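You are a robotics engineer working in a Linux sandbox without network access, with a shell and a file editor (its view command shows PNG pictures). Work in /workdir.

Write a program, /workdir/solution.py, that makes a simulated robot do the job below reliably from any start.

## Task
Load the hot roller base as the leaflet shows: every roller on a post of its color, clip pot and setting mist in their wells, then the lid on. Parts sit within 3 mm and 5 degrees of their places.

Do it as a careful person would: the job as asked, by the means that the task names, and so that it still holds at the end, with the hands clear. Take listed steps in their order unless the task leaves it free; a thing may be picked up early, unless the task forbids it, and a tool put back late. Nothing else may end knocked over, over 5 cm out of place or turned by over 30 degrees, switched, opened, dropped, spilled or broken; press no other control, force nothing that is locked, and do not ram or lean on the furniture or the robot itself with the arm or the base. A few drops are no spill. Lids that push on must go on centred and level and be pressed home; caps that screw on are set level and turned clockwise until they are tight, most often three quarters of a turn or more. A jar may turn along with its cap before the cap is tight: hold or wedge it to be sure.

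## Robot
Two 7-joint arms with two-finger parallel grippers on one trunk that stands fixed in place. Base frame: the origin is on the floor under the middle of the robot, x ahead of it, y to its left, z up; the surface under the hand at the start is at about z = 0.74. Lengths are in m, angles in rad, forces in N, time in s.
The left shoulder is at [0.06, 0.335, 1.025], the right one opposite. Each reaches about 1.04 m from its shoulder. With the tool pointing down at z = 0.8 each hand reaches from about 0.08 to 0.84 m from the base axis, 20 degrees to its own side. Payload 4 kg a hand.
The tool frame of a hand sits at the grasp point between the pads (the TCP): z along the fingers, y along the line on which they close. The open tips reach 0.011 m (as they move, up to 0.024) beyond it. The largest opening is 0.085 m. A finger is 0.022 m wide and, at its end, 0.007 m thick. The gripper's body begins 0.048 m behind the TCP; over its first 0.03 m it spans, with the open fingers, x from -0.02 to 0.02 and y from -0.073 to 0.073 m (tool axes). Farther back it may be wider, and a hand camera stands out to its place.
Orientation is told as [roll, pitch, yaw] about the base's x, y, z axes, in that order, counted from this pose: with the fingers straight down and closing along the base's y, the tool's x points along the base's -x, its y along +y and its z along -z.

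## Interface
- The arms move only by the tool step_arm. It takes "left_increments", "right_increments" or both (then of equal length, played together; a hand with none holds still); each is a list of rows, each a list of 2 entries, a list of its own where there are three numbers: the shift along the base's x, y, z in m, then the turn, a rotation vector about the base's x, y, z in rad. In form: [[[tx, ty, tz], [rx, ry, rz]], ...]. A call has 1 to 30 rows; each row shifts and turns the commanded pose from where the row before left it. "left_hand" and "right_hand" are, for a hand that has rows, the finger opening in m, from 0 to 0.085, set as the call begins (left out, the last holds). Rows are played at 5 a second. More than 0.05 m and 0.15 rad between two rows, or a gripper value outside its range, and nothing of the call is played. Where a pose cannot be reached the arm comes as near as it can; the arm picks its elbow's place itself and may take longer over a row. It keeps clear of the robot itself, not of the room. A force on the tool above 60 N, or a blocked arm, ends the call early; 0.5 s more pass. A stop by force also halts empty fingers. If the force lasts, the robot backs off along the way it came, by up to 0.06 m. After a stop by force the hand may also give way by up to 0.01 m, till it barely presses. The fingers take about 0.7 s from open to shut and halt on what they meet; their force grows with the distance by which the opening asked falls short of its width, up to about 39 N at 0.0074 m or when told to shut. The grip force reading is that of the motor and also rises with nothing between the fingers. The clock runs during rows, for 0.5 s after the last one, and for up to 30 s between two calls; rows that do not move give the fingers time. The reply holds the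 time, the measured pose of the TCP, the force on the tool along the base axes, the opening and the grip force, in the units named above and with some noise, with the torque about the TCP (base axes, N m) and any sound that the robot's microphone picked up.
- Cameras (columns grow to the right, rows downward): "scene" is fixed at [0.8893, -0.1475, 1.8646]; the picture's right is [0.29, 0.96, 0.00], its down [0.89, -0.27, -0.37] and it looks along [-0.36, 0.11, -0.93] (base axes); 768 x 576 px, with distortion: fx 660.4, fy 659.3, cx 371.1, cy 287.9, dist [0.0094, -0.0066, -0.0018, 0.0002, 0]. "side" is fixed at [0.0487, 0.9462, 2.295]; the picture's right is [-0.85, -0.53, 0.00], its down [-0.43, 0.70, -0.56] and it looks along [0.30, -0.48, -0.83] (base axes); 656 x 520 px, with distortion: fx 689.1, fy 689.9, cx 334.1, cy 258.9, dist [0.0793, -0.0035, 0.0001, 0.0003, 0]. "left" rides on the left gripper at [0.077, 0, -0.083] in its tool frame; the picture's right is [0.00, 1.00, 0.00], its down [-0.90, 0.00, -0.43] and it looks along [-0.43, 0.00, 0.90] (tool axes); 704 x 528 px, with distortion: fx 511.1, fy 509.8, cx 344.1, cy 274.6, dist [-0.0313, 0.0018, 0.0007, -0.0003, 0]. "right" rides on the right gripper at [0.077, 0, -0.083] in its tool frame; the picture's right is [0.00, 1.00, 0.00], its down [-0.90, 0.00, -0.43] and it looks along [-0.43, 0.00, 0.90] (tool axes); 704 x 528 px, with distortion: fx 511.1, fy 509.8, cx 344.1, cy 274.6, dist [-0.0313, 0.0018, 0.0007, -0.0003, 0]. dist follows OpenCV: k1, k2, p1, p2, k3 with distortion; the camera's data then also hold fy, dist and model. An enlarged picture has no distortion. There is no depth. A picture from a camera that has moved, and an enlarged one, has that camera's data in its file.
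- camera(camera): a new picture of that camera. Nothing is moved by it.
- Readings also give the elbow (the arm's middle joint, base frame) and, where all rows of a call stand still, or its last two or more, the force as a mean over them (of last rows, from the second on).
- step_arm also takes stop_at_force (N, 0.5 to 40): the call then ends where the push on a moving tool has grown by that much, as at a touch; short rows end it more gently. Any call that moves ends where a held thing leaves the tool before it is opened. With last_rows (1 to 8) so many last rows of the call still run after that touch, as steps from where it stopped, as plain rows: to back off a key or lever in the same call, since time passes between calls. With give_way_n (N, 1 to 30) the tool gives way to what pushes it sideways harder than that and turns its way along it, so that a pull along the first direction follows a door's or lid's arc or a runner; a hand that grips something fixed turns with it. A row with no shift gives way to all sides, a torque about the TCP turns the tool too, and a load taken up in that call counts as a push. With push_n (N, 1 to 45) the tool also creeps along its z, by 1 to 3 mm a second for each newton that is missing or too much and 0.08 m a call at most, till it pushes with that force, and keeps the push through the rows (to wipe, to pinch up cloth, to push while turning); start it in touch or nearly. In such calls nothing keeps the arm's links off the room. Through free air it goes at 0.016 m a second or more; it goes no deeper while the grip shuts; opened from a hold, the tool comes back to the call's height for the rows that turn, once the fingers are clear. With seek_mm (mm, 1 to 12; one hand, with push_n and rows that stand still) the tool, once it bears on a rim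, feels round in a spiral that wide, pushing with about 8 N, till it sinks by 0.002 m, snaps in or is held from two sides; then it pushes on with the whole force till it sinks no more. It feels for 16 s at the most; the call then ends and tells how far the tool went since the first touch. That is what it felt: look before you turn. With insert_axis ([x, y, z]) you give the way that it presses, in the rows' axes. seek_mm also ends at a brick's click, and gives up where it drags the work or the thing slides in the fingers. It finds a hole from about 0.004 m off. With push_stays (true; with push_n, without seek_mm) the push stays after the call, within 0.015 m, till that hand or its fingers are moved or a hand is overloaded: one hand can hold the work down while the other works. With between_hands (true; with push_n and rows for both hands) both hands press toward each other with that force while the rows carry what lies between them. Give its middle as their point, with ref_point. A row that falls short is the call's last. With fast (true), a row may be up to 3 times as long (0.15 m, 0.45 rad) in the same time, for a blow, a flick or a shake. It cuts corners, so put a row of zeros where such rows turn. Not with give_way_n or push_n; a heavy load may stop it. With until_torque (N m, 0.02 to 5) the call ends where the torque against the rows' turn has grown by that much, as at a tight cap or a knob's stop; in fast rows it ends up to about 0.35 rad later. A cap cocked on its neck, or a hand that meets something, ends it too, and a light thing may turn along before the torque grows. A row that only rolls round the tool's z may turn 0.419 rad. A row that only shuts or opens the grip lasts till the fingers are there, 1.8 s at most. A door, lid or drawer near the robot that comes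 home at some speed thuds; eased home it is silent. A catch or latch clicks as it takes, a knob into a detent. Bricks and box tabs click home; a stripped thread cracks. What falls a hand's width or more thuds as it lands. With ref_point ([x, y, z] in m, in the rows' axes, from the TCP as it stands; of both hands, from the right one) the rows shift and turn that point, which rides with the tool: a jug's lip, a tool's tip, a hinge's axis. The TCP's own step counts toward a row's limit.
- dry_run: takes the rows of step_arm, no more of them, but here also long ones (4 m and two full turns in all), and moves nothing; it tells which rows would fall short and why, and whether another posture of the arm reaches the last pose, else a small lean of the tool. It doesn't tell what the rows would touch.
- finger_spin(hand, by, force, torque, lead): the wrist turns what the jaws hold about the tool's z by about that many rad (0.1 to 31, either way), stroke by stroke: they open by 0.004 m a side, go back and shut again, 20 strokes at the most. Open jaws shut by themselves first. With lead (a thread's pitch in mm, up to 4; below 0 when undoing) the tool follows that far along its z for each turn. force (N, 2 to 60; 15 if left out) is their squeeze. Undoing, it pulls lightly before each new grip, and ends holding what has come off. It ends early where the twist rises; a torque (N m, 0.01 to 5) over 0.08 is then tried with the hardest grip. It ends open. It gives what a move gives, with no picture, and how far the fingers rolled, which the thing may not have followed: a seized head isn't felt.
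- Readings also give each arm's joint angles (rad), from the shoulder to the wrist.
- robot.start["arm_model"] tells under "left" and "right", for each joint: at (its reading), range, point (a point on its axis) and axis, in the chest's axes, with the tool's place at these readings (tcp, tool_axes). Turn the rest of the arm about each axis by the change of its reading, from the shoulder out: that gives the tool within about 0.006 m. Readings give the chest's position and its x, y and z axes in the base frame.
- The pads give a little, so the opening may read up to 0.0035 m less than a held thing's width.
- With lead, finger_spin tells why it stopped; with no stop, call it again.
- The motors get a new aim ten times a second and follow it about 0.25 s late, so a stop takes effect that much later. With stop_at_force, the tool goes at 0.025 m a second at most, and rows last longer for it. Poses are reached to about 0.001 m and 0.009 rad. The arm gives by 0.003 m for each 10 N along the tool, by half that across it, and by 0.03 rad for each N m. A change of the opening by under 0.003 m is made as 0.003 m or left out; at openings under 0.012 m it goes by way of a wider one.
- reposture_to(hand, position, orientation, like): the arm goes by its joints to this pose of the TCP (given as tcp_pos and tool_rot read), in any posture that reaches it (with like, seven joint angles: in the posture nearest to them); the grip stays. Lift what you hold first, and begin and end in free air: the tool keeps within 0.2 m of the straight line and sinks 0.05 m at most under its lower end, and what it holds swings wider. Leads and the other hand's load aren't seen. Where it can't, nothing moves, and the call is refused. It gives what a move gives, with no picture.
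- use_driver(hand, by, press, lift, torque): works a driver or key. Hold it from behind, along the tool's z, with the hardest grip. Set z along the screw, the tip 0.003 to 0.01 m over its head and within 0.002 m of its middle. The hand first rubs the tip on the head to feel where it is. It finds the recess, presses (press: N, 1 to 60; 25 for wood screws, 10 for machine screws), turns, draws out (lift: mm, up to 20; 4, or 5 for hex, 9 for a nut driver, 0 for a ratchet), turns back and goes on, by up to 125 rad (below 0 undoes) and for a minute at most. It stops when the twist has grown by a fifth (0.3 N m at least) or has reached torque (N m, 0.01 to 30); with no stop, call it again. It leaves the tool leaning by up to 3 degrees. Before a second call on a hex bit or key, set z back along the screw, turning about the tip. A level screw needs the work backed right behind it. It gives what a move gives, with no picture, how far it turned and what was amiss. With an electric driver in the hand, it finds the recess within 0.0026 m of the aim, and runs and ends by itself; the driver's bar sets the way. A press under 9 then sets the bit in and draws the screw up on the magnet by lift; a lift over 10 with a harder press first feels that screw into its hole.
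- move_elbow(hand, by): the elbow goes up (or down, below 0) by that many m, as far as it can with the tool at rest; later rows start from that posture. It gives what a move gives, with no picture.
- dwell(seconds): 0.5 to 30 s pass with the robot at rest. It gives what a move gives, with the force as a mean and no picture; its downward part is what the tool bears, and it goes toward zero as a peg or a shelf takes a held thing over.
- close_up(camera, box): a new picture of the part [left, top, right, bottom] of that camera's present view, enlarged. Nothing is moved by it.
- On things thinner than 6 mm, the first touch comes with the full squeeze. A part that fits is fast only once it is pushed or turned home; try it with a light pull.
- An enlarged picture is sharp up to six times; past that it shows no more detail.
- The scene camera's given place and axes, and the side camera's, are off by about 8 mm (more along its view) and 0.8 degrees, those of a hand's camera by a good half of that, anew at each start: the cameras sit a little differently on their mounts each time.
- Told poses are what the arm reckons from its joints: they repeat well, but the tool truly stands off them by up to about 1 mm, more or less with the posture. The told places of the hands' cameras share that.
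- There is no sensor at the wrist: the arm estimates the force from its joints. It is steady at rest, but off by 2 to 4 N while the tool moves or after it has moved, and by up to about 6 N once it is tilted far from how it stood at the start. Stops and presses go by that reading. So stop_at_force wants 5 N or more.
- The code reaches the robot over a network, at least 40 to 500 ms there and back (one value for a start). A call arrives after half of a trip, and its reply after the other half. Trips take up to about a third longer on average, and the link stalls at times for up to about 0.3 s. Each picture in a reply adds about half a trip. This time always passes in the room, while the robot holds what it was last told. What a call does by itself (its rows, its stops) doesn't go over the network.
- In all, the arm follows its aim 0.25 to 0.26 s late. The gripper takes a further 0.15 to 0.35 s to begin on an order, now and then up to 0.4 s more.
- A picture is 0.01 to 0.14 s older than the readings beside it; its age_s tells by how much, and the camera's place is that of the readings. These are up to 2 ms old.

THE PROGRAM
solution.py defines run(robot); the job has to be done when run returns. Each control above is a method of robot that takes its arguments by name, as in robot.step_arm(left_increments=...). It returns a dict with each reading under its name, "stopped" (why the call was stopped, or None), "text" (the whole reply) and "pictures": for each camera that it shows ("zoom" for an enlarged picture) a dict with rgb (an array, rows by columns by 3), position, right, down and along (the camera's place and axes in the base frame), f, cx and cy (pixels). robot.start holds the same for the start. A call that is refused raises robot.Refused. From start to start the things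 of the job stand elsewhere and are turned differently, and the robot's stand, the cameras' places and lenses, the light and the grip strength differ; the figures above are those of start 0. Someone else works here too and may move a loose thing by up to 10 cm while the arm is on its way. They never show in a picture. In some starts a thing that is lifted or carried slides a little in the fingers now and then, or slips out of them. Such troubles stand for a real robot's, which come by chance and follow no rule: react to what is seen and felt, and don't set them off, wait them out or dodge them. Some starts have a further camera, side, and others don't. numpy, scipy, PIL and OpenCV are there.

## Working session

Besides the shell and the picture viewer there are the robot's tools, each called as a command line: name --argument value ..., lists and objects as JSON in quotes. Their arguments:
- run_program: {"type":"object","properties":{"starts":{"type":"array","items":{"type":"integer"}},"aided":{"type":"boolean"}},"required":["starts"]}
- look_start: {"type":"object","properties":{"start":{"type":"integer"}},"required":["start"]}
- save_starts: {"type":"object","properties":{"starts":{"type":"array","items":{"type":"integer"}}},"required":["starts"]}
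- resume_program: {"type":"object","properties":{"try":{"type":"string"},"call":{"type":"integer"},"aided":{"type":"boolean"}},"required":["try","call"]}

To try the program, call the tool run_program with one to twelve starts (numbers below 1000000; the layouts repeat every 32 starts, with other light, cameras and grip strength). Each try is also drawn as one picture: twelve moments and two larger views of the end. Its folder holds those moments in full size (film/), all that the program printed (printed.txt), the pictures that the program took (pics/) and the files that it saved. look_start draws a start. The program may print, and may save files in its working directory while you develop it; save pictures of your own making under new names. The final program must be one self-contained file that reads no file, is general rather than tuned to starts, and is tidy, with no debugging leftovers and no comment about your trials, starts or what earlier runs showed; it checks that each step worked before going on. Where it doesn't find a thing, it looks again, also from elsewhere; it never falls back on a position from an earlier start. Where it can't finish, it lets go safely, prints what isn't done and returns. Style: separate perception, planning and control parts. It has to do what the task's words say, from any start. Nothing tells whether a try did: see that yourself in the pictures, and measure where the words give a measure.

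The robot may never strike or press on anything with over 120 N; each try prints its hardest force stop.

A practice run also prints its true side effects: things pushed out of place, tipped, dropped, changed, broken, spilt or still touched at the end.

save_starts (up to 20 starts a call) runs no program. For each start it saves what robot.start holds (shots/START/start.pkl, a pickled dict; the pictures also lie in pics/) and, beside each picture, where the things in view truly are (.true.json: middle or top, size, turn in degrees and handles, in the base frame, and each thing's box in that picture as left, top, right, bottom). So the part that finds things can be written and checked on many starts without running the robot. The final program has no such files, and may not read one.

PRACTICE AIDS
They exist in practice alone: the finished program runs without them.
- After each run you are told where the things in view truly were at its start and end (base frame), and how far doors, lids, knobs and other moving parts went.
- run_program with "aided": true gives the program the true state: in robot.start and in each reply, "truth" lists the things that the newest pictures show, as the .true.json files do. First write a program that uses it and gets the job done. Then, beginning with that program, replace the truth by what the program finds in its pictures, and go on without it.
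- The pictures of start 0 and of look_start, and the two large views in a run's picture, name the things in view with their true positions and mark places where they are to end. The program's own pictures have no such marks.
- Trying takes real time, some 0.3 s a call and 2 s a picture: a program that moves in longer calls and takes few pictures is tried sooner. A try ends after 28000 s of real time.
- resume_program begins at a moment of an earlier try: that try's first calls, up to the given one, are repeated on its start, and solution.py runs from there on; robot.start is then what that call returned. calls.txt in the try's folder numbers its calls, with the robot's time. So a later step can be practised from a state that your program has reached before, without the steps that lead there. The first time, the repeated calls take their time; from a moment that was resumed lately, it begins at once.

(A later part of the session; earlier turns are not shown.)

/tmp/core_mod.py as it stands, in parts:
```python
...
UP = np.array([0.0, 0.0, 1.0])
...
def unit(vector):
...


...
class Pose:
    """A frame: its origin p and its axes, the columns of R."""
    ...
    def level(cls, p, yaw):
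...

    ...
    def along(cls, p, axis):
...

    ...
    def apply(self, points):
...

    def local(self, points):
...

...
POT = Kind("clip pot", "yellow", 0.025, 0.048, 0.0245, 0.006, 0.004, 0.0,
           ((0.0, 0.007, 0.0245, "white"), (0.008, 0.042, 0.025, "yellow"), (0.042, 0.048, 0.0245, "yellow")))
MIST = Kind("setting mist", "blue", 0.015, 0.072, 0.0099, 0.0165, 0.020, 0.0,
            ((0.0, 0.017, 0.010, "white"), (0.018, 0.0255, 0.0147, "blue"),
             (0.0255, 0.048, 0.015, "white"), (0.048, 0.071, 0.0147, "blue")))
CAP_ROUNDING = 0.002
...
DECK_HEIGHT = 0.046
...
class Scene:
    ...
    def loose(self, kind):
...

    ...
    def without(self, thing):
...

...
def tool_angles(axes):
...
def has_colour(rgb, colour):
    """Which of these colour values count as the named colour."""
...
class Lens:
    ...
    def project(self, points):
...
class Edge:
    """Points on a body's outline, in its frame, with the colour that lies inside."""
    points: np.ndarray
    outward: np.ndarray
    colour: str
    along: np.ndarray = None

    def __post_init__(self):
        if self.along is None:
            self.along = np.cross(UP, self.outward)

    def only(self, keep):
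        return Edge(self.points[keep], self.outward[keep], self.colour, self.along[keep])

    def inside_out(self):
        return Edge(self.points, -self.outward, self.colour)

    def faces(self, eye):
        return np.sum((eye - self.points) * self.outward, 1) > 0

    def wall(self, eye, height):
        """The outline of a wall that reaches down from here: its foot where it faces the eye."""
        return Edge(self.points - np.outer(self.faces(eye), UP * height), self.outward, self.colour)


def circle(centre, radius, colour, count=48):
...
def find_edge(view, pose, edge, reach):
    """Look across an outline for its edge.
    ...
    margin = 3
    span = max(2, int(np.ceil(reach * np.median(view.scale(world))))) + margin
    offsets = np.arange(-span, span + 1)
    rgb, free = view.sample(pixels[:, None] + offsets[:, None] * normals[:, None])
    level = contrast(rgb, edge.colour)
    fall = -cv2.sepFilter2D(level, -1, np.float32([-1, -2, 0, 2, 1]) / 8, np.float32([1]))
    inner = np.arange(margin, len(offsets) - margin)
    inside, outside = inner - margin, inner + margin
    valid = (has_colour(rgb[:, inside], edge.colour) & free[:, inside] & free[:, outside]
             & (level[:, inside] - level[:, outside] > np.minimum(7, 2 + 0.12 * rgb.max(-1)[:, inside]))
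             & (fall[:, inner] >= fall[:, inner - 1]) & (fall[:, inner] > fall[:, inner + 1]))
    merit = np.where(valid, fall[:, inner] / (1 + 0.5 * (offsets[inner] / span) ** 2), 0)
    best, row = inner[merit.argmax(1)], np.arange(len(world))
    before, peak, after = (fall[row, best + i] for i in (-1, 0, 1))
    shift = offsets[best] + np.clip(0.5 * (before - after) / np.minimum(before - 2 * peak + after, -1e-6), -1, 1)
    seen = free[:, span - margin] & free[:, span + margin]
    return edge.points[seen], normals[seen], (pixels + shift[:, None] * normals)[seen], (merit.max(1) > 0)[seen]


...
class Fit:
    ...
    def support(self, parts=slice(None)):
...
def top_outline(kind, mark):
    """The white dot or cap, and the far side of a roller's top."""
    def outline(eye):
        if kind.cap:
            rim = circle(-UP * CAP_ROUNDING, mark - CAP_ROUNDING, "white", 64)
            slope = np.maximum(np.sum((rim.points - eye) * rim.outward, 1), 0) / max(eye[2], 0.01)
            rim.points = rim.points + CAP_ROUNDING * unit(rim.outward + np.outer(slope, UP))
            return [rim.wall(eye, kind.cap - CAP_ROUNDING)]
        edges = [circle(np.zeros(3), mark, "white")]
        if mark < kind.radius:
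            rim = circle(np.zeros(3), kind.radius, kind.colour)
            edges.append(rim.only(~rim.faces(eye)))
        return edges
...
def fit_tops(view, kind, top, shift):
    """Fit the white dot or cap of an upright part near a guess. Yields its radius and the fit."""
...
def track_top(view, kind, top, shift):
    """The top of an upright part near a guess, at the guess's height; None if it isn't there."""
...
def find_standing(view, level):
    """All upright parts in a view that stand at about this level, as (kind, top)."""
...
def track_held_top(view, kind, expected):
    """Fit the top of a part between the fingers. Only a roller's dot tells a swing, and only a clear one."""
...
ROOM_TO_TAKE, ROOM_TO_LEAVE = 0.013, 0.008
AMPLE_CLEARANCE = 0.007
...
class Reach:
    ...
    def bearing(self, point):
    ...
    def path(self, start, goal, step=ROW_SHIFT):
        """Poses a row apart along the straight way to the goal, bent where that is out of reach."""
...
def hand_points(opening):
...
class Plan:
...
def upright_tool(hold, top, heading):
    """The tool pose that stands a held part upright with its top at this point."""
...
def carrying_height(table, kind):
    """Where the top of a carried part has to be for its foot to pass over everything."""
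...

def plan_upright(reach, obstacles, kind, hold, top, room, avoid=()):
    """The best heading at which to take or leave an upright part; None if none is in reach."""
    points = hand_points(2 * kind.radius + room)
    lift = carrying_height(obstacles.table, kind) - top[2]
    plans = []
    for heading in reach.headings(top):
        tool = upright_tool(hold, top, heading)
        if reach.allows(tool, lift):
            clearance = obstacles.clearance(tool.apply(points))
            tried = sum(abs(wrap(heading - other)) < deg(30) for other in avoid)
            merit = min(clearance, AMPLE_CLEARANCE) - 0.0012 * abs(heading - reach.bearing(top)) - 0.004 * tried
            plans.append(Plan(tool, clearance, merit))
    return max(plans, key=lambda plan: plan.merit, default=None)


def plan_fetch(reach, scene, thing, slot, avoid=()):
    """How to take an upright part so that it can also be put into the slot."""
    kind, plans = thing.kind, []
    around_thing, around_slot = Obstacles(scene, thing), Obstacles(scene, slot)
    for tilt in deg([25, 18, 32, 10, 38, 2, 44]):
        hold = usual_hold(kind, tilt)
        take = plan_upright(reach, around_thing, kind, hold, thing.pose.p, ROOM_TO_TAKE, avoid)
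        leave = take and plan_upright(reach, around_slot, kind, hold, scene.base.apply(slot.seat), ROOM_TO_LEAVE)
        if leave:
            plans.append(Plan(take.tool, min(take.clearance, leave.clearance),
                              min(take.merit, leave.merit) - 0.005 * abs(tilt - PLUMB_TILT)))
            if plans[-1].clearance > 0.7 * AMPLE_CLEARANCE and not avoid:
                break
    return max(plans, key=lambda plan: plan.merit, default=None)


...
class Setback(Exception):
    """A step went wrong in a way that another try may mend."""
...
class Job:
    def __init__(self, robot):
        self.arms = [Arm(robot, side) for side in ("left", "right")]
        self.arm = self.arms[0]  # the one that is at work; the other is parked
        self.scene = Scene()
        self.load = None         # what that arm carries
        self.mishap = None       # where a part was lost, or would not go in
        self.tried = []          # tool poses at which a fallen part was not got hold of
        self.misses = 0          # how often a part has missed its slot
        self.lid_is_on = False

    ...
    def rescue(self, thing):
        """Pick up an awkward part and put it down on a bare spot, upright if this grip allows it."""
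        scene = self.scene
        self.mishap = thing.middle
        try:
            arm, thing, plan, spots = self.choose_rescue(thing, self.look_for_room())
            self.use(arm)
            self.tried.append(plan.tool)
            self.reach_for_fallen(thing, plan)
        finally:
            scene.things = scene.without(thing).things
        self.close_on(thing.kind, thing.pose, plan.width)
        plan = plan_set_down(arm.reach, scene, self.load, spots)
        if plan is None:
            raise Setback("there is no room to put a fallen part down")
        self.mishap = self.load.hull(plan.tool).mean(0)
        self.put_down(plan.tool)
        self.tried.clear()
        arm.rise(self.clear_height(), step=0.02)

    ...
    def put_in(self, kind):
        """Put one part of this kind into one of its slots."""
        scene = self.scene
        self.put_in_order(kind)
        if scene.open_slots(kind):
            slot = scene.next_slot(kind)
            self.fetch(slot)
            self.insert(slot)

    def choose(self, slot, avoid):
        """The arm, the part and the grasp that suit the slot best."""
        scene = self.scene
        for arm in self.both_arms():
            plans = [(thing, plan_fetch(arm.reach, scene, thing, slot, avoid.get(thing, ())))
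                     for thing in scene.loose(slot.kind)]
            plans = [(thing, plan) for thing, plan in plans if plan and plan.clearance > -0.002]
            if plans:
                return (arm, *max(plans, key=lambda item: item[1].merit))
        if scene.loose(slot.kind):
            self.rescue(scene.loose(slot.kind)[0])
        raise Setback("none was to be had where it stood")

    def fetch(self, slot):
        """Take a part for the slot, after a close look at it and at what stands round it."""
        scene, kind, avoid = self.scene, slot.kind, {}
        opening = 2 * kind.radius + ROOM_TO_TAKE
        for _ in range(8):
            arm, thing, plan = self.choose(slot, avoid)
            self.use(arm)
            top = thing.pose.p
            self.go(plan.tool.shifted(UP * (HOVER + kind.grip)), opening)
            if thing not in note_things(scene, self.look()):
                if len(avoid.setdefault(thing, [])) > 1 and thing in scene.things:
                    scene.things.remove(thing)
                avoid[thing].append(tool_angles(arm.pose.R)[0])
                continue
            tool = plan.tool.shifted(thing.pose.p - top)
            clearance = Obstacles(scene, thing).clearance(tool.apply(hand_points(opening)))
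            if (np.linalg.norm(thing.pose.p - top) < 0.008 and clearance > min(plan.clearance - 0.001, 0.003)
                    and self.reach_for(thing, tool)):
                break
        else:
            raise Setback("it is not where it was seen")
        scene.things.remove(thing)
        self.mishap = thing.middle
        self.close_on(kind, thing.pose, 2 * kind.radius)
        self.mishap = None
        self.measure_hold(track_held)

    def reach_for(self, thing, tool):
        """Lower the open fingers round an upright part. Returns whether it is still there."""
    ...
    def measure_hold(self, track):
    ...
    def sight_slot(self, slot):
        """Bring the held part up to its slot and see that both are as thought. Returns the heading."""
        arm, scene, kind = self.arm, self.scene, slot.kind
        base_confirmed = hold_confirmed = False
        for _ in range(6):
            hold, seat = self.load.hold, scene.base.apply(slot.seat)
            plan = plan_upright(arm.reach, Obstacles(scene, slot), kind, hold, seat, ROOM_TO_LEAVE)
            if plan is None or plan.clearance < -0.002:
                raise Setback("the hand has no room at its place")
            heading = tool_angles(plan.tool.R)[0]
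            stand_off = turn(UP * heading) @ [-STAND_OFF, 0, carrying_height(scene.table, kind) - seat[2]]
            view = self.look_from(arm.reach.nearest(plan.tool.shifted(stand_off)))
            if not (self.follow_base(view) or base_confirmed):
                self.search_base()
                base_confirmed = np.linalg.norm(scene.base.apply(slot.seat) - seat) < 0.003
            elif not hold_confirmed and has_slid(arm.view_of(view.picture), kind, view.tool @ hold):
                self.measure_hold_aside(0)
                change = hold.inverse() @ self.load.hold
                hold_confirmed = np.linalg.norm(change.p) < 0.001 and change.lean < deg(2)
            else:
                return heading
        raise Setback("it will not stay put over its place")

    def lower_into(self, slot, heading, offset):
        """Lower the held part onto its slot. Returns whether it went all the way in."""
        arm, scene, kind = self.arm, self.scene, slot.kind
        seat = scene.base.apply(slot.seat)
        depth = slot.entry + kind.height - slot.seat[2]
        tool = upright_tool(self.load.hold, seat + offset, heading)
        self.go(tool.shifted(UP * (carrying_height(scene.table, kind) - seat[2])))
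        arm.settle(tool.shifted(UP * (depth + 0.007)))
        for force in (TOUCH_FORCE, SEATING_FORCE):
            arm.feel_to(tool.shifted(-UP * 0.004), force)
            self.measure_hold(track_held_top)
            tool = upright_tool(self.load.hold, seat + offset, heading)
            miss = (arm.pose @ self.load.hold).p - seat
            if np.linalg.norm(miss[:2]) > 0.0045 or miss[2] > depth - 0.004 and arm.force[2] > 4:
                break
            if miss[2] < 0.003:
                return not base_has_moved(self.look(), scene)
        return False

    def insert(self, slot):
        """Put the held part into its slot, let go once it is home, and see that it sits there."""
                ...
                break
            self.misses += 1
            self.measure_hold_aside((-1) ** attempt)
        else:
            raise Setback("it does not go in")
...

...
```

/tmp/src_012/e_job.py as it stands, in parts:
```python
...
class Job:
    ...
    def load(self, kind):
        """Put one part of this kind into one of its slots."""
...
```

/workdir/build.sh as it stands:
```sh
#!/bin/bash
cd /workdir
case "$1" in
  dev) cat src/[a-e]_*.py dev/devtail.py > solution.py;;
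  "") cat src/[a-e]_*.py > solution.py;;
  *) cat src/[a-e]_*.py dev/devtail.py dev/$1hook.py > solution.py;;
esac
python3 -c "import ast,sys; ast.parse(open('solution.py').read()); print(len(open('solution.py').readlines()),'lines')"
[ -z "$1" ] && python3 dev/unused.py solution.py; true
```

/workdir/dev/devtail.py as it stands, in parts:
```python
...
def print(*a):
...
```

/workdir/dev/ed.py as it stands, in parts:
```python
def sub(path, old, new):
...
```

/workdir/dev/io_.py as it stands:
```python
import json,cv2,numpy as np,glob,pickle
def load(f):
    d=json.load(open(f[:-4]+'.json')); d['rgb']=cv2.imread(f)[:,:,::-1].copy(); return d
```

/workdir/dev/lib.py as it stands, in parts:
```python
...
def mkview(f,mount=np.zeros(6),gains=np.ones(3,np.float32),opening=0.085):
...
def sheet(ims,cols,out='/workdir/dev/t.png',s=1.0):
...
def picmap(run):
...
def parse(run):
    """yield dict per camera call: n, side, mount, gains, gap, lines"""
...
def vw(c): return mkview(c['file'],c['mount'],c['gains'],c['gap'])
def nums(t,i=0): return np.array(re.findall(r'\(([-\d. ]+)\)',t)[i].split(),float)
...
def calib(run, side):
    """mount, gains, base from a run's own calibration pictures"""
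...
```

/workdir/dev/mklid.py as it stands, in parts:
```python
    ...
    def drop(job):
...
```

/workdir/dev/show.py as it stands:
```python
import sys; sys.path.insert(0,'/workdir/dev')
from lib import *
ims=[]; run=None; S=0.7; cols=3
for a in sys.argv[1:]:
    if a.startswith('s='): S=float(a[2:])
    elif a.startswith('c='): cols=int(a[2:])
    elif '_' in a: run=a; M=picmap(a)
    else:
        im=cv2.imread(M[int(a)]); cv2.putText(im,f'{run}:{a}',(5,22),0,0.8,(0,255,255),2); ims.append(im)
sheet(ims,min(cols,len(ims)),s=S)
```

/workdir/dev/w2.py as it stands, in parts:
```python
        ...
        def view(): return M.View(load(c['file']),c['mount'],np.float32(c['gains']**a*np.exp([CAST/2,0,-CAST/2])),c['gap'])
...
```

View /workdir/dev/t2.png

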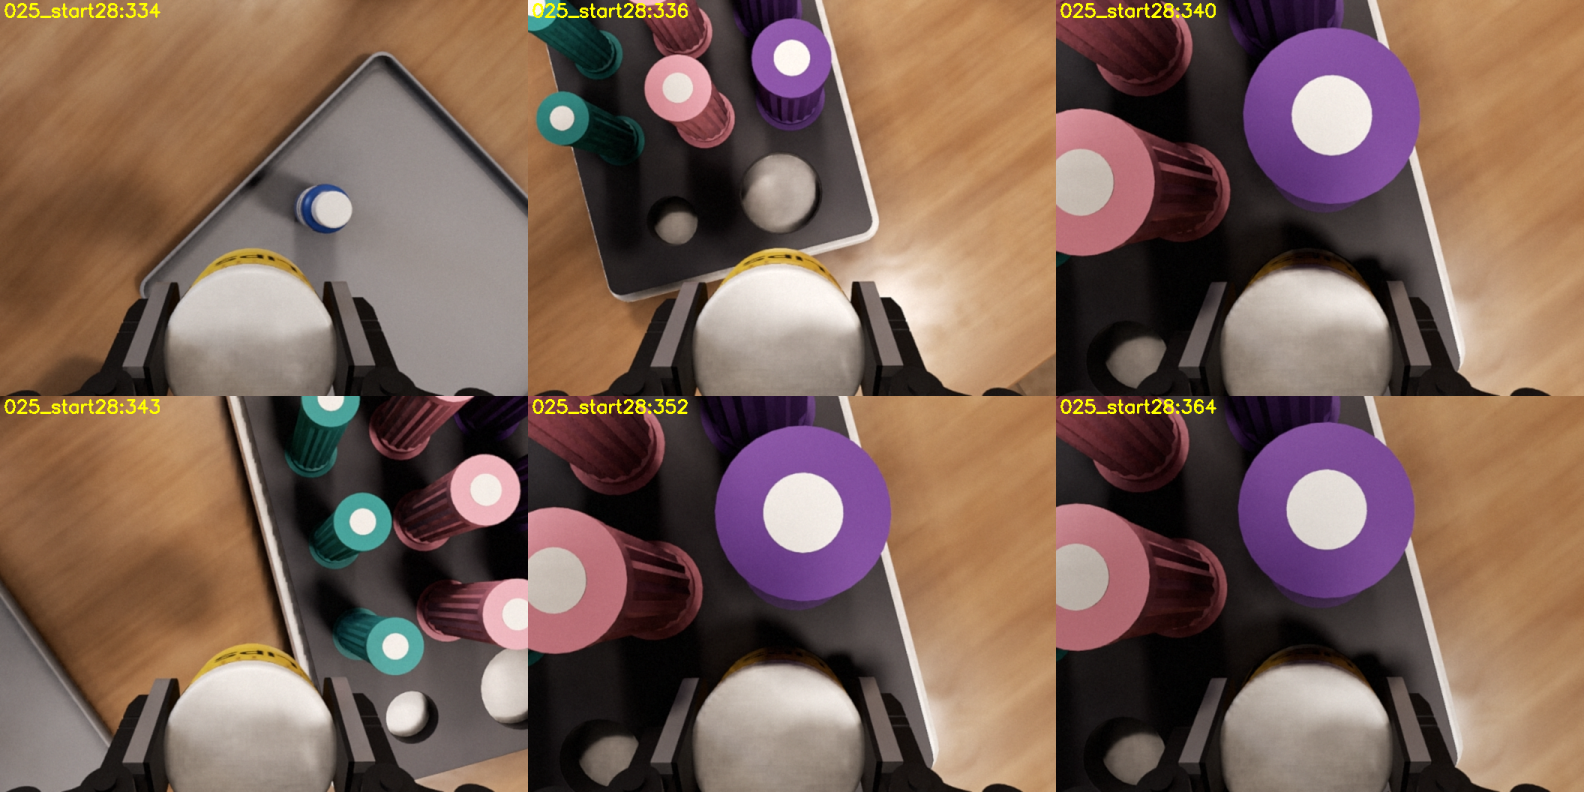

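```bash
cd /workdir; python3 dev/show.py 025_start26 387 390 392 396 398 402 s=0.75 c=3 2>&1 | tail -1; cat runs/025_start26/printed.txt | head -30
```

```text
the setting mist: it slipped out of the fingers; trying again
the setting mist: it is not where it was seen; trying again
the setting mist: it is not where it was seen; trying again
the setting mist: it is not where it was seen; trying again
the setting mist: it is not where it was seen; trying again
the setting mist: it is not where it was seen; trying again
the setting mist: it is not where it was seen; trying again
the setting mist: it is not where it was seen; trying again
Giving up: the setting mist did not work out.
Not done: 1 x setting mist, lid
```

View /workdir/dev/t.png

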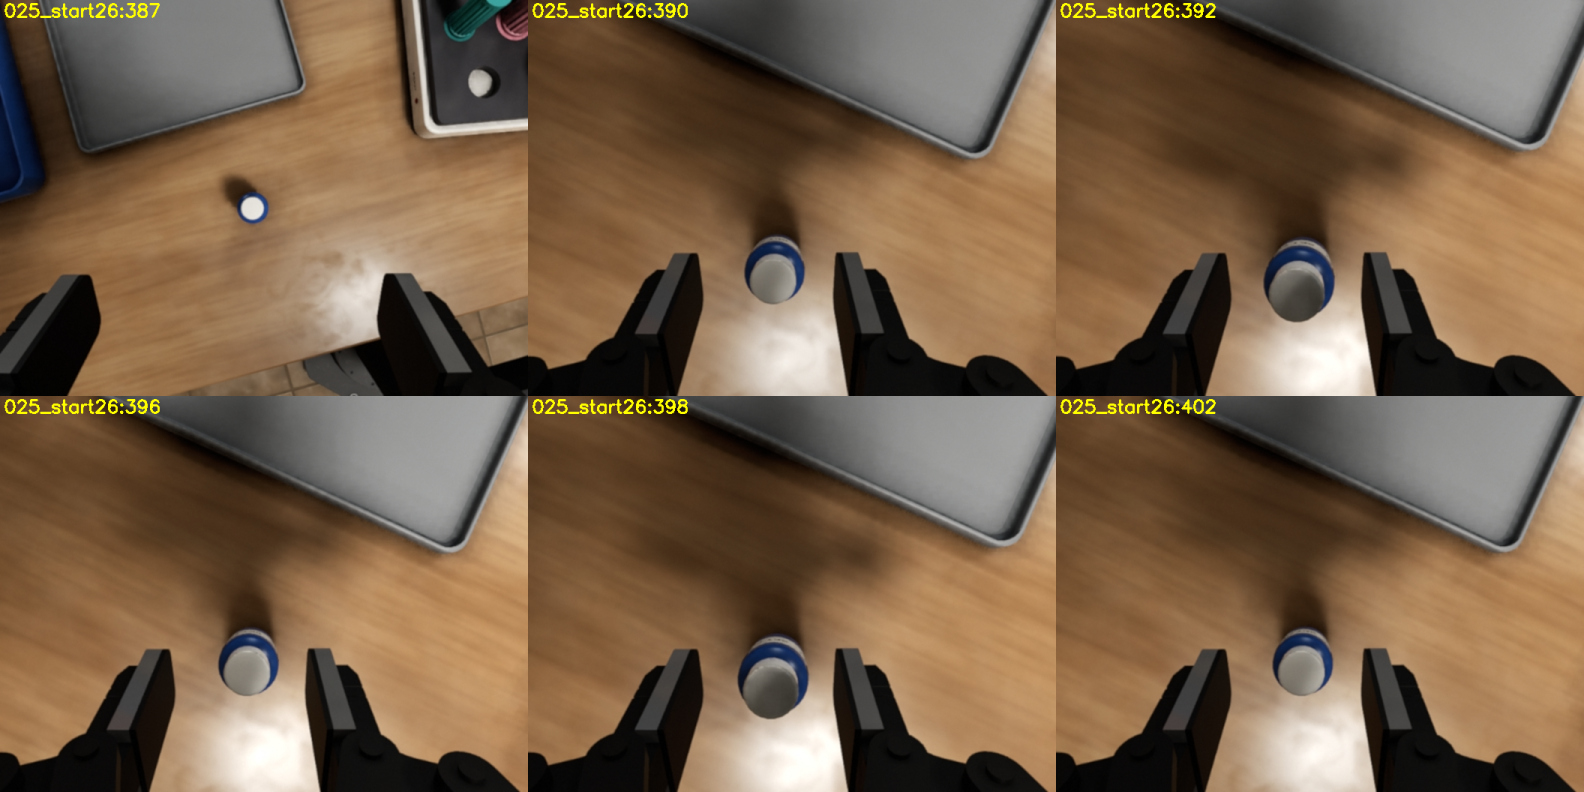

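```bash
cd /workdir; cat dev/ed.py; cat dev/devtail.py | head -80; cp -r src /tmp/src_v2; cp /tmp/core_mod.py /tmp/core_old.py
```

```text
def sub(path, old, new):
    path='/workdir/'+path
    s=open(path).read(); assert s.count(old)==1,(path,old[:60],s.count(old)); open(path,'w').write(s.replace(old,new))
def between(path, start, end, new):
    path='/workdir/'+path
    s=open(path).read(); assert s.count(start)==1,(path,start,s.count(start)); i=s.index(start); j=s.index(end,i) if end else len(s); open(path,'w').write(s[:i]+new+s[j:])
A,B,C,D,E='src/a_model.py','src/b_perception.py','src/c_planning.py','src/d_control.py','src/e_job.py'


# ---- development logging ----
import functools, time, traceback, sys
_LOG = []
_state = dict(n=0, t=0.0, truth={})
def _log(*a):
    _LOG.append(f"[{_state['n']:3d} {_state['t']:6.1f}] " + ' '.join(str(x) for x in a))
def _f(v, k=1000, d=1): return '(' + ' '.join(f'{x*k:.{d}f}' for x in np.ravel(v)) + ')'
class _Spy:
    def __init__(s, r):
        s.r = r; s.start = r.start; s.Refused = r.Refused; s._truth(r.start)
    def _truth(s, r):
        T = r.get('truth') or []
        _state['now'] = T
        for t in T:
            old = _state['truth'].setdefault(t['name'], [])
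            key = (*t['centre'], t['tilt'])
            if not any(np.abs(np.array(key[:3]) - o[:3]).max() < 0.0025 and abs(key[3] - o[3]) < 3 for o in old):
                old.append(np.array(key))
                if _state['n']: _log('    TRUTH', t['name'], t['centre'], 'yaw', t['yaw'], 'tilt', t['tilt'])
    def __getattr__(s, name):
        def call(**k):
            try: r = getattr(s.r, name)(**k)
            except s.r.Refused as e:
                _log('REFUSED', name, str(e)[:200]); raise
            _state['n'] += 1; _state['t'] = r.get('time_s', _state['t'])
            if name == 'step_arm':
                side = 'left' if 'left_increments' in k else 'right'
                extra = [l for l in r['text'].split('\n') if not l.startswith(('left_', 'right_', 'chest', 'time', 'truth')) and 'allow a turn' not in l and l.strip()]
                aim = _state.setdefault(side, np.array(s.start[side + '_tcp_pos'])) + np.sum([x[0] for x in k[side + '_increments']], 0)
                e = np.array(r[side + '_tcp_pos']) - aim
                _state[side] = np.array(r[side + '_tcp_pos']) if r['stopped'] or extra else aim
                _log(side[0], 'e', _f(e), len(k[side + '_increments']), 'F' if 'stop_at_force' in k else '', _f(r[side + '_tcp_pos']), 'f', _f(r[side + '_force'], 1), 'gap', r[side + '_finger_gap'], 'j', _f(r[side + '_joint angles'],1), r['stopped'] or '', ' '.join(extra)[:150])
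            else:
                if name == 'reposture_to':
                    _state[k['hand']] = np.array(r[k['hand'] + '_tcp_pos'])
                    _log(name, k['hand'], _f(r[k['hand'] + '_tcp_pos']), 'j', _f(r[k['hand'] + '_joint angles'], 1), r['stopped'] or '')
                else: _log(name, *k.values()); s._truth(r)
            return r
        return call
def _wrap(name, show, owner=None):
    f = getattr(owner, name) if owner else globals()[name]
    @functools.wraps(f)
    def g(*a, **k):
        r = f(*a, **k)
        try: _log('  ', name, show(r, *a, **k))
        except ZeroDivisionError: pass
        except Exception as e: _log('  ', name, 'logerr', repr(e))
        return r
    setattr(owner, name, g) if owner else globals().__setitem__(name, g)
def _fit(f): return 'None' if f is None else f"{_f(f.pose.p)} yaw {np.degrees(f.pose.yaw):.2f} ax {_f(f.pose.axis[:2],57.3)} hits {int(f.hits.sum())}/{int(f.seen.sum())} first {int(f.hits[0])}/{int(f.seen[0])}"
for _n in ('find_base', 'find_lid', 'track_lid'): _wrap(_n, lambda r, *a, **k: _fit(r))
_wrap('track_held', lambda r, v, k, e: f"{k.name} {_fit(r)} d {_f((r.pose.p-e.p)@v.tool.R)}")
_wrap('track_held_lid', lambda r, v, e: f"{_fit(r)} {r.hits} {r.seen} d {_f((r.pose.p-e.p)@e.R)} sp {_f(r.spread,1000,2)}")
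_wrap('track_held_top', lambda r, v, k, e: f"{k.name} {_fit(r)} d {_f((r.pose.p-e.p)@v.tool.R)}")
_wrap('base_has_moved', lambda r, v, s: f"{r} {_fit(track_base(v, s, s.base, 0.002))}")
_wrap('has_slid', lambda r, *a: r)
_wrap('slot_is_filled', lambda r, v, b, s: f"{SLOTS.index(s)} {r}" if r is not (s in _state['job'].scene.filled) or sys._getframe(2).f_code.co_name=='insert' else 1/0)
_init = Job.__init__
def _new_init(s, r): _state['job'] = s; _init(s, r)
Job.__init__ = _new_init
_wrap('white_balance', lambda r, p: _f(r,1,3))
_wrap('solve_mount', lambda r, v, b: f"n {len(v)} {_f(r[0])} base {_f(r[1].p)} {np.degrees(r[1].yaw):.2f} err {r[2]:.2f}")
_wrap('note_things', lambda r, s, v: f"shown {len(r)} known " + ''.join(str(len(s.loose(k))) for k in KINDS))
_wrap('lid_is_home', lambda r, b, l, w: f"{r} {_f(((b @ LID_ON_BASE).inverse() @ l).p)} yaw {np.degrees(wrap(l.yaw-b.yaw,0,np.pi)):.2f} lean {np.degrees(l.lean):.2f}")
_wrap('locate_lid', lambda r, *a: 'None' if r is None else _fit(r) + f' centre {_f(r.pose.apply(-UP*0.054))} tilt {np.degrees(r.pose.lean):.0f}')
_wrap('follow_base', lambda r, j, v: f"{r} {_f(j.scene.base.p)} {np.degrees(j.scene.base.yaw):.2f}", Job)
_wrap('choose', lambda r, j, s, *a: f"slot {SLOTS.index(s)} {r[0].side} {r[1].kind.name} {_f(r[1].pose.p)} angles {_f(tool_angles(r[2].tool.R),57.3,0)} clear {r[2].clearance*1000:.1f}", Job)
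_wrap('find_patches', lambda r, v, s, k: f"{k.colour} {' '.join(_f(p,1000,0) for p in r)}" if r else 1/0)
_wrap('locate_part', lambda r, v, s, k, p: f"{k.name} near {_f(p,1000,0)} -> " + ('None' if r is None else f"mid {_f(r.middle)} ax {_f(r.pose.axis,1,2)}"))
_wrap('shares', lambda r, *a: _f(r,1,2), Silhouettes)
_wrap('dot_contrast', lambda r, *a: f'{r:.2f}')
_wrap('follow_fallen', lambda r, *a: 'None' if r is None else _f(r))
_wrap('find_on_deck', lambda r, *a: ' '.join(t.kind.name + _f(t.pose.p) for t in r) if r else 1/0)
_wrap('choose_spots', lambda r, re, s, k, b: f'{len(r)} of {len(b)}')
_wrap('plan_rescue', lambda r, re, s, t, *a: 'None' if r is None else f"{_f(r.tool.p)} angles {_f(re.angles(r.tool),57.3,0)} w {r.width*1000:.0f} clear {r.clearance*1000:.1f} stand {57.3*standing_tilt(r.tool.inverse()@t.pose):.0f}")
_wrap('plan_set_down', lambda r, re, s, l, *a: 'None' if r is None else f"{_f(r.tool.p)} angles {_f(re.angles(r.tool),57.3,0)} clear {r.clearance*1000:.1f} ax {_f((r.tool@l.hold).axis,1,2)}")
_locate = locate_part
def locate_part(views, scene, kind, place):
```

```bash
cd /workdir; cat > /tmp/e1.py <<'EOF'
import sys; sys.path.insert(0,'dev')
from ed import *
sub(B,'''    along: np.ndarray = None

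''','''    along: np.ndarray = None
    shaded: bool = False    # where it faces away from the eye, it may be darker than what lies behind it

''')
sub(B,"return Edge(self.points[keep], self.outward[keep], self.colour, self.along[keep])",
      "return replace(self, points=self.points[keep], outward=self.outward[keep], along=self.along[keep])")
sub(B,"return Edge(self.points - np.outer(self.faces(eye), UP * height), self.outward, self.colour)",
      "return replace(self, points=self.points - np.outer(self.faces(eye), UP * height))")
sub(B,'''    valid = (has_colour(rgb[:, inside], edge.colour) & free[:, inside] & free[:, outside]
             & (level[:, inside] - level[:, outside] > np.minimum(7, 2 + 0.12 * rgb.max(-1)[:, inside]))
''','''    drop = level[:, inside] - level[:, outside]
    if edge.shaded:
        away = ~edge.faces(pose.local(view.pose.p))
        fall[away], drop[away] = (np.maximum(change[away], -0.5 * change[away]) for change in (fall, drop))
    valid = (has_colour(rgb[:, inside], edge.colour) & free[:, inside] & free[:, outside]
             & (drop > np.minimum(7, 2 + 0.12 * rgb.max(-1)[:, inside]))
''')
sub(B,'''            rim.points = rim.points + CAP_ROUNDING * unit(rim.outward + np.outer(slope, UP))
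            return [rim.wall(eye, kind.cap - CAP_ROUNDING)]
''','''            points = rim.points + CAP_ROUNDING * unit(rim.outward + np.outer(slope, UP))
            return [replace(rim, points=points, shaded=True).wall(eye, kind.cap - CAP_ROUNDING)]
''')
# planning
sub(C,'''    """The best heading at which to take or leave an upright part; None if none is in reach."""
    points = hand_points(2 * kind.radius + room)
    lift = carrying_height(obstacles.table, kind) - top[2]
''','''    """The best heading at which to take or leave an upright part; None if none is in reach.

    Headings like those of the tool poses to avoid count for less.
    """
    points = hand_points(2 * kind.radius + room)
    lift = carrying_height(obstacles.table, kind) - top[2]
    avoid = [tool_angles(tool.R)[0] for tool in avoid if np.linalg.norm((tool.p - top)[:2]) < 0.025]
''')
sub(C,'''            merit = min(clearance, AMPLE_CLEARANCE) - 0.0012 * abs(heading - reach.bearing(top)) - 0.004 * tried
            plans.append(Plan(tool, clearance, merit))
''','''            worth = min(clearance, min(clearance, AMPLE_CLEARANCE) * 0.6 ** tried)
            plans.append(Plan(tool, clearance, worth - 0.0012 * abs(heading - reach.bearing(top))))
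''')
sub(C,"def plan_upright(reach, obstacles, kind, hold, top, room, avoid=()):","def plan_upright(reach, obstacles, kind, hold, top, room, avoid):")
sub(C,'''        leave = take and plan_upright(reach, around_slot, kind, hold, scene.base.apply(slot.seat), ROOM_TO_LEAVE)
''','''        leave = take and plan_upright(reach, around_slot, kind, hold, seat, ROOM_TO_LEAVE, avoid)
''')
sub(C,"    kind, plans = thing.kind, []\n","    kind, seat, plans = thing.kind, scene.base.apply(slot.seat), []\n")
# job
sub(E,"        self.tried = []          # tool poses at which a fallen part was not got hold of\n",
      "        self.tried = []          # tool poses that have been tried for the part that is due\n")
sub(E,'''            self.fetch(slot)
            self.insert(slot)
''','''            self.fetch(slot)
            self.insert(slot)
        self.tried.clear()
''')
sub(E,"    def choose(self, slot, avoid):","    def choose(self, slot):")
sub(E,'''            plans = [(thing, plan_fetch(arm.reach, scene, thing, slot, avoid.get(thing, ())))
                     for thing in scene.loose(slot.kind)]
''','''            plans = [(thing, plan_fetch(arm.reach, scene, thing, slot, self.tried)) for thing in scene.loose(slot.kind)]
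''')
sub(E,"scene, kind, avoid = self.scene, slot.kind, {}","scene, kind, unseen = self.scene, slot.kind, []")
sub(E,"self.choose(slot, avoid)","self.choose(slot)")
sub(E,'''                if len(avoid.setdefault(thing, [])) > 1 and thing in scene.things:
                    scene.things.remove(thing)
                avoid[thing].append(tool_angles(arm.pose.R)[0])
                continue
''','''                self.tried.append(plan.tool)
                unseen.append(thing)
                if unseen.count(thing) > 2:
                    scene.things = scene.without(thing).things
                continue
''')
sub(E,'''            if (np.linalg.norm(thing.pose.p - top) < 0.008 and clearance > min(plan.clearance - 0.001, 0.003)
                    and self.reach_for(thing, tool)):
                break
''','''            if np.linalg.norm(thing.pose.p - top) < 0.008 and clearance > min(plan.clearance - 0.001, 0.003):
                self.tried.append(tool)
                if self.reach_for(thing, tool):
                    break
''')
sub(E,"kind, hold, seat, ROOM_TO_LEAVE)\n            if plan is None","kind, hold, seat, ROOM_TO_LEAVE, self.tried)\n            if plan is None")
sub(E,'''        raise Setback("it will not stay put over its place")
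''','''        self.tried.append(plan.tool)
        raise Setback("it will not stay put over its place")
''')
sub(E,'''            self.measure_hold(track_held_top)
            tool = upright_tool(self.load.hold, seat + offset, heading)
''','''            # A well shades what stands in it, so there a touch at its full depth tells more than a picture.
            if kind.post or abs(arm.pose.p[2] - tool.p[2]) > 0.002:
                self.measure_hold(track_held_top)
            tool = upright_tool(self.load.hold, seat + offset, heading)
''')
sub(E,'''            self.misses += 1
''','''            self.misses += 1
            self.tried.append(arm.pose)
''')
EOF
python3 /tmp/e1.py && ./build.sh
cat > dev/k1.py <<'EOF'
# old against new cap fits on logged pictures
import sys; sys.path.insert(0,'/workdir/dev')
from lib import *
import core_old as O
for run in sys.argv[1:]:
    C=parse(run)
    for n,c in C.items():
        for l in c['lines']:
            if l.startswith('track_held_top') and ('clip pot' in l or 'setting mist' in l):
                kind=POT if 'clip pot' in l else MIST; ok=O.POT if kind is POT else O.MIST
                v=vw(c); p=nums(l,0)/1000; ax=nums(l,1)/57.3; ax=np.r_[ax,np.sqrt(1-ax@ax)]
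                d=nums(l,2)/1000; e=Pose.along(p-v.tool.R@d,ax)
                a=O.track_held_top(v,ok,O.Pose(e.p,e.R)); b=track_held_top(v,kind,e)
                dd=(b.pose.p-a.pose.p)*1000
                if np.abs(dd).max()>0.3 or a.support(0)<0.8 or b.support(0)<0.8: print(run,n,kind.name,'old %.2f new %.2f'%(a.support(0),b.support(0)),np.round(dd,1))
                break
EOF
ls runs | grep -E '^0(17|18|20|22|24)' | tr '\n' ' '; timeout 500 python3 dev/k1.py $(ls runs | grep -E '^0(20|22|24)')
```

```text
2399 lines
017_start66 017_start68 017_start69 017_start71 017_start72 017_start74 017_start76 017_start77 017_start78 017_start79 018_start101 018_start102 018_start103 018_start105 018_start106 018_start107 018_start111 018_start96 018_start97 018_start99 020_start111 020_start130 020_start131 020_start140 020_start142 020_start143 020_start161 020_start99 022_start16 022_start18 022_start20 024_start20 024_start48 024_start49 024_start51 020_start111 317 clip pot old 0.80 new 0.94 [0.2 0.1 2.8]
020_start130 322 clip pot old 0.87 new 1.00 [0.1 0.1 1.1]
020_start130 328 clip pot old 0.93 new 0.96 [-0.2 -0.3  1.1]
020_start130 343 setting mist old 0.98 new 0.97 [0.1 0.2 0.5]
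020_start130 345 setting mist old 0.92 new 0.91 [ 0.5 -0.4  2.8]
020_start131 334 clip pot old 0.69 new 0.76 [-0.  -0.  -0.1]
020_start140 321 clip pot old 0.97 new 1.00 [0.2 0.1 1.3]
020_start140 327 clip pot old 0.90 new 0.89 [-0.1 -0.4  1.2]
020_start161 321 clip pot old 0.97 new 0.96 [0.  0.1 1.9]
020_start161 323 clip pot old 0.97 new 1.00 [0.2 0.2 1.2]
020_start161 344 setting mist old 0.90 new 0.81 [ 0.4 -0.2  2.4]
020_start99 321 clip pot old 0.96 new 0.84 [ 0.  -0.   0.5]
020_start99 337 clip pot old 0.87 new 0.96 [0.2 0.1 2.5]
020_start99 339 clip pot old 0.83 new 0.90 [ 0.2 -0.   0.9]
020_start99 343 clip pot old 0.66 new 0.67 [-0.4  0.4  1.3]
022_start16 320 clip pot old 0.73 new 0.82 [0.1 0.  2. ]
022_start16 325 clip pot old 0.95 new 1.00 [ 0.1  0.4 -1.1]
022_start18 316 clip pot old 0.86 new 0.96 [ 0.1 -0.   2.3]
022_start18 318 clip pot old 0.93 new 0.89 [0.1 0.1 1. ]
022_start18 322 clip pot old 0.81 new 0.88 [-0.  -0.  -0.3]
022_start18 337 setting mist old 0.87 new 0.91 [ 0.6 -0.1  3.1]
022_start18 345 setting mist old 0.92 new 0.92 [ 0.1 -0.   0.3]
022_start20 338 clip pot old 0.93 new 1.00 [ 0.  -0.1  0.3]
022_start20 358 clip pot old 0.89 new 0.93 [ 0.  -0.1  0.4]
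022_start20 390 clip pot old 0.92 new 0.93 [ 0.1 -0.1  0.5]
022_start20 394 clip pot old 0.89 new 0.93 [ 0.1 -0.1  0.4]
022_start20 398 clip pot old 0.93 new 0.89 [ 0.  -0.1  0.4]
024_start20 353 clip pot old 0.89 new 0.90 [-0.   0.3 -1.3]
024_start48 452 setting mist old 0.98 new 1.00 [ 0.1 -0.2  0.6]
024_start48 456 setting mist old 0.98 new 0.97 [ 0.3 -0.2  1.4]
024_start49 322 clip pot old 0.96 new 0.96 [ 0.1 -0.   2.2]
024_start51 314 clip pot old 0.94 new 1.00 [0.1 0.2 1.3]
024_start51 335 setting mist old 0.98 new 0.94 [ 0.2 -0.2  0.6]
```

```bash
cd /workdir; cat > dev/k2.py <<'EOF'
import sys; sys.path.insert(0,'/workdir/dev')
from lib import *
import core_old as O
ims=[]
for a in sys.argv[1:]:
    run,n=a.split(':'); c=parse(run)[int(n)]
    l=[x for x in c['lines'] if x.startswith('track_held_top')][0]
    kind=POT if 'clip pot' in l else MIST; ok=O.POT if kind is POT else O.MIST
    v=vw(c); p=nums(l,0)/1000; ax=nums(l,1)/57.3; ax=np.r_[ax,np.sqrt(1-ax@ax)]
    d=nums(l,2)/1000; e=Pose.along(p-v.tool.R@d,ax)
    A=O.track_held_top(v,ok,O.Pose(e.p,e.R)); b=track_held_top(v,kind,e)
    print(a,kind.name,e.p*1000,A.pose.p*1000,b.pose.p*1000)
    im=np.clip(v.rgb[:,:,::-1],0,255).astype(np.uint8).copy(); S=2
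    im=cv2.resize(im,None,fx=S,fy=S)
    for ed in top_outline(kind,kind.mark)(b.pose.local(v.pose.p)):
        pts,nr,px,good=find_edge(v,b.pose,ed,0.0006)
        for (u,w),g in zip(px,good):
            if g: cv2.circle(im,(int(round(S*u+.5)),int(round(S*w+.5))),2,(0,255,0),-1)
    for ed in O.top_outline(ok,kind.mark)(A.pose.local(v.pose.p)):
        for u,w in v.project(A.pose.apply(ed.points)): cv2.circle(im,(int(round(S*u+.5)),int(round(S*w+.5))),1,(0,0,255),-1)
    ims.append(im[S*290:,S*190:S*490])
sheet(ims,3,s=0.9)
EOF
python3 dev/k2.py 020_start111:317 020_start130:345 020_start161:344 020_start99:337 022_start18:337 024_start49:322; grep -h "TRUTH" runs/024_start49/log.txt | grep -i -E "pot|mist" | head
```

```text
020_start111:317 clip pot [615.99619312 -92.70072673 918.86175828] [616.09044501 -92.86552953 918.25036616] [616.25718279 -92.73961275 921.0782603 ]
020_start130:345 setting mist [359.07780091  52.20669467 942.73177235] [358.73023125  52.15799103 942.23162902] [359.22786825  51.79763929 945.06876722]
020_start161:344 setting mist [604.78056778 257.28649554 942.46575472] [604.62652761 257.51023989 942.25797608] [605.05516603 257.27389202 944.6289909 ]
020_start99:337 clip pot [678.71929772 544.1885102  917.74539387] [679.21842914 542.77888727 917.84925564] [679.39430982 542.89049064 920.31499247]
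022_start18:337 setting mist [748.47962634 349.00227677 943.43385116] [748.290864   348.37646559 942.8525343 ] [748.93420045 348.30326636 945.91334541]
024_start49:322 clip pot [668.53740371 326.79611015 918.36429853] [668.43788991 327.03750503 916.79865605] [668.58482525 327.0163494  919.04027768]
[322  440.8]     TRUTH clip pot [0.668, 0.326, 0.893] yaw 0.0 tilt 0
[324  444.5]     TRUTH clip pot [0.663, 0.01, 0.894] yaw -96.0 tilt 0
[330  451.3]     TRUTH clip pot [0.658, -0.04, 0.798] yaw -96.0 tilt 0
[345  470.3]     TRUTH setting mist [0.792, 0.52, 0.906] yaw -5.0 tilt 0
[347  474.2]     TRUTH setting mist [0.583, 0.007, 0.908] yaw -105.0 tilt 0
[349  475.9]     TRUTH setting mist [0.499, 0.069, 0.906] yaw -105.0 tilt 0
[357  484.4]     TRUTH setting mist [0.587, -0.043, 0.81] yaw -105.0 tilt 0
```

View /workdir/dev/t.png

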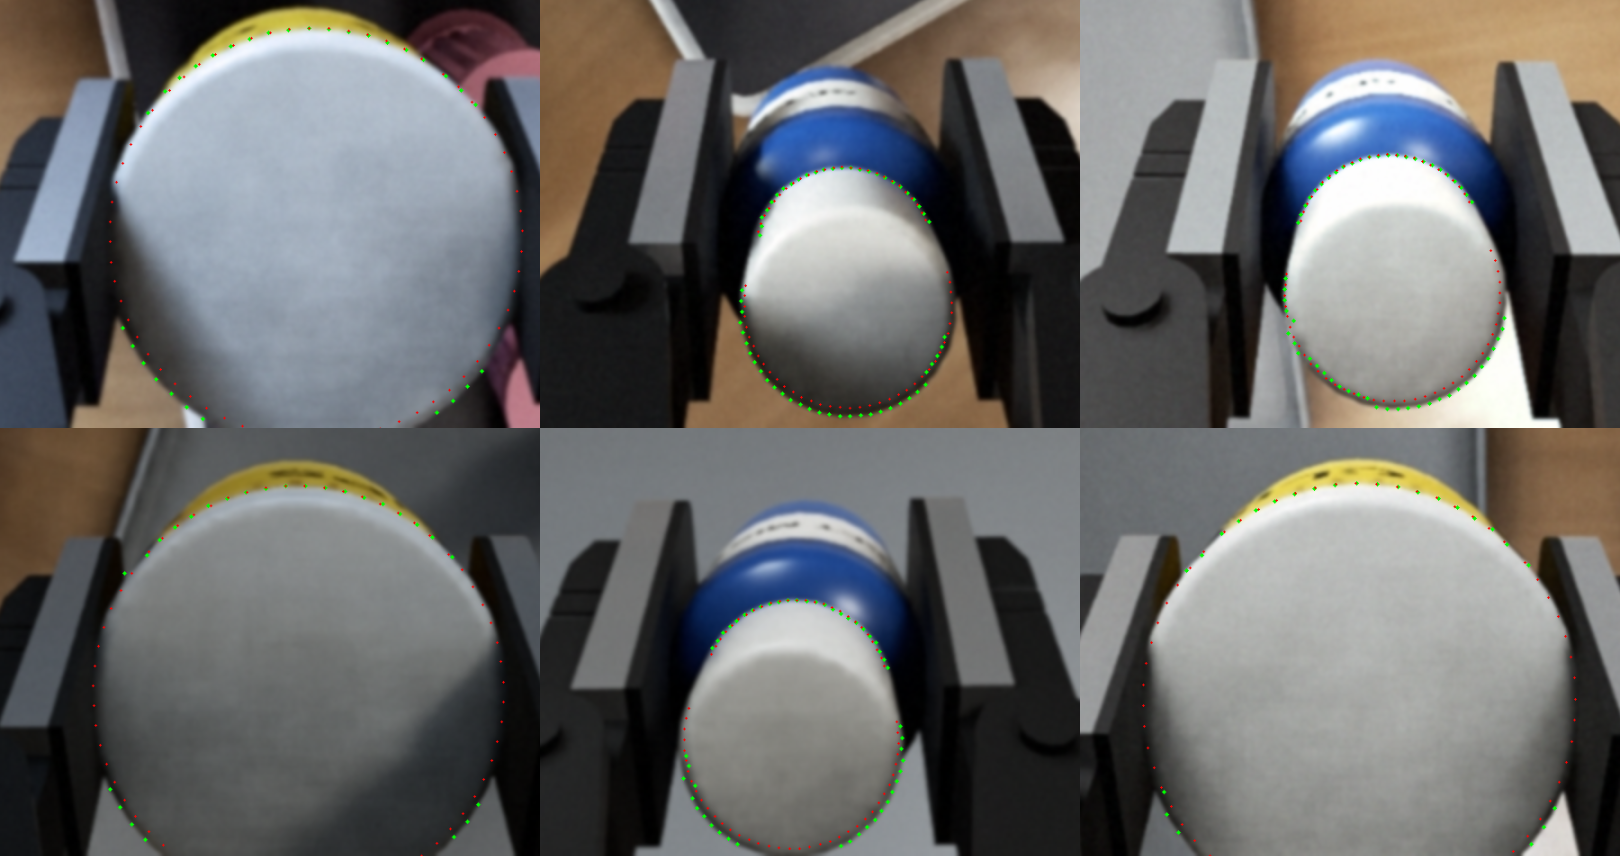

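```bash
cd /workdir; cat > /tmp/e2.py <<'EOF'
import sys; sys.path.insert(0,'dev')
from ed import *
sub(B,'''        away = ~edge.faces(pose.local(view.pose.p))
        fall[away], drop[away] = (np.maximum(change[away], -0.5 * change[away]) for change in (fall, drop))
''','''        # A rise counts as well, where there is no fall.
        away = ~edge.faces(pose.local(view.pose.p))
        fall[away], drop[away] = np.maximum(fall[away], -0.03 * fall[away]), np.abs(drop[away])
''')
EOF
python3 /tmp/e2.py; timeout 500 python3 dev/k1.py $(ls runs | grep -E '^0(20|22|24)')
cat > dev/k3.py <<'EOF'
import sys; sys.path.insert(0,'/workdir/dev')
from lib import *
import core_old as O
run='025_start26'; m,g,(bp,bR)=calib(run,'left'); M=picmap(run); table=bp[2]-DECK_HEIGHT
for n in (387,390,392,396,398,402,404,408,410):
    if n not in M: continue
    v=mkview(M[n],m,g,0.085 if n==387 else 0.043)
    if n==387: top=[t for k,t in find_standing(v,table+0.002) if k is MIST][0]
    a=list(O.fit_tops(v,O.MIST,top,0.002))[0][1]; b=list(fit_tops(v,MIST,top,0.002))[0][1]
    print(n,'%.2f %.2f'%(a.support(0),b.support(0)),(b.pose.p-top)*1000,track_top(v,MIST,top,0.002))
EOF
python3 dev/k3.py
```

```text
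020_start111 322 clip pot old 0.91 new 0.97 [-0.   0.1 -0.6]
020_start130 322 clip pot old 0.87 new 0.93 [0.1 0.1 0.7]
020_start131 334 clip pot old 0.69 new 0.83 [-0.  0. -0.]
020_start99 337 clip pot old 0.87 new 0.93 [ 0.  -0.   0.3]
020_start99 339 clip pot old 0.83 new 0.83 [ 0.  -0.   0.3]
020_start99 343 clip pot old 0.66 new 0.72 [-0.3  0.1 -0.7]
022_start16 320 clip pot old 0.73 new 0.70 [0.  0.  0.1]
022_start18 322 clip pot old 0.81 new 0.88 [-0.  -0.  -0.3]
022_start20 338 clip pot old 0.93 new 1.00 [ 0.  -0.1  0.3]
022_start20 394 clip pot old 0.89 new 0.93 [ 0.1 -0.1  0.4]
022_start20 398 clip pot old 0.93 new 0.89 [ 0.  -0.1  0.4]
024_start20 353 clip pot old 0.89 new 0.90 [-0.   0.3 -1.3]
387 1.00 1.00 [ 0.05055576 -0.1319537   5.75320192] [0.43717667 0.23343128 0.81407342]
390 0.72 0.89 [0.52137632 0.22729523 3.17623412] [0.43704225 0.23348056 0.81407342]
392 0.56 0.92 [ 5.02576190e-01 -9.95605733e-04  1.80048560e+00] [0.43723987 0.23332068 0.81407342]
396 0.78 0.88 [0.34286211 0.30810072 2.62719918] [0.43701169 0.23360135 0.81407342]
398 0.56 0.94 [0.25229629 0.23734028 1.73240649] [0.4370026  0.2335636  0.81407342]
402 0.73 0.94 [0.34822211 0.15242784 3.01919435] [0.43692709 0.23341055 0.81407342]
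404 0.58 0.92 [0.40996491 0.10877112 1.74333648] [0.43715594 0.2334364  0.81407342]
408 0.72 0.86 [0.43884402 0.34190153 3.02824596] [0.43699865 0.23363171 0.81407342]
410 0.56 0.94 [0.41928074 0.13684573 1.64599479] [0.437196   0.23345154 0.81407342]
```

```bash
cd /workdir; cat > dev/k4.py <<'EOF'
# old against new: standing caps found in all pictures of runs
import sys; sys.path.insert(0,'/workdir/dev')
from lib import *
import core_old as O, core_mod as N
def caps(M,v,level):
    return [(k.name,t) for k,t in M.find_standing(v,level) if k.cap]
for run in sys.argv[1:]:
    C=parse(run); cnt=0
    base=[l for c in C.values() for l in c['lines'] if l.startswith('solve_mount')][-1]; table=nums(base,1)[2]/1000-DECK_HEIGHT
    for n,c in C.items():
        if not any(l.startswith(('note_things','slot_is')) for l in c['lines']): continue
        v=vw(c); cnt+=1
        a,b=caps(O,v,table+0.002),caps(N,v,table+0.002)
        for x,y,tag in ((a,b,'only old'),(b,a,'only new')):
            for k,t in x:
                if not any(k==k2 and np.linalg.norm(t-t2)<0.002 for k2,t2 in y): print(run,n,tag,k,np.round(t*1000))
    print(run,cnt,'pictures',flush=True)
EOF
export OMP_NUM_THREADS=1 OPENBLAS_NUM_THREADS=1
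(timeout 560 python3 dev/k4.py 020_start111 020_start130 020_start131 020_start140 020_start142 020_start143 020_start161 020_start99 > /tmp/k4a.txt 2>&1 &) ; sleep 3; timeout 560 python3 dev/k4.py 022_start16 022_start18 022_start20 024_start48 024_start49 024_start51 018_start101 018_start102 018_start103 > /tmp/k4b.txt 2>&1; sleep 5; cat /tmp/k4a.txt /tmp/k4b.txt
```

```text
020_start111 30 pictures
020_start130 32 pictures
020_start131 30 pictures
020_start140 30 pictures
020_start142 31 pictures
020_start143 30 pictures
020_start161 33 pictures
020_start99 32 pictures
022_start16 31 pictures
022_start18 31 pictures
022_start20 301 only new clip pot [ 668. -108.  791.]
022_start20 31 pictures
024_start48 43 pictures
024_start49 31 pictures
024_start51 30 pictures
018_start101 31 pictures
018_start102 31 pictures
018_start103 40 pictures
```

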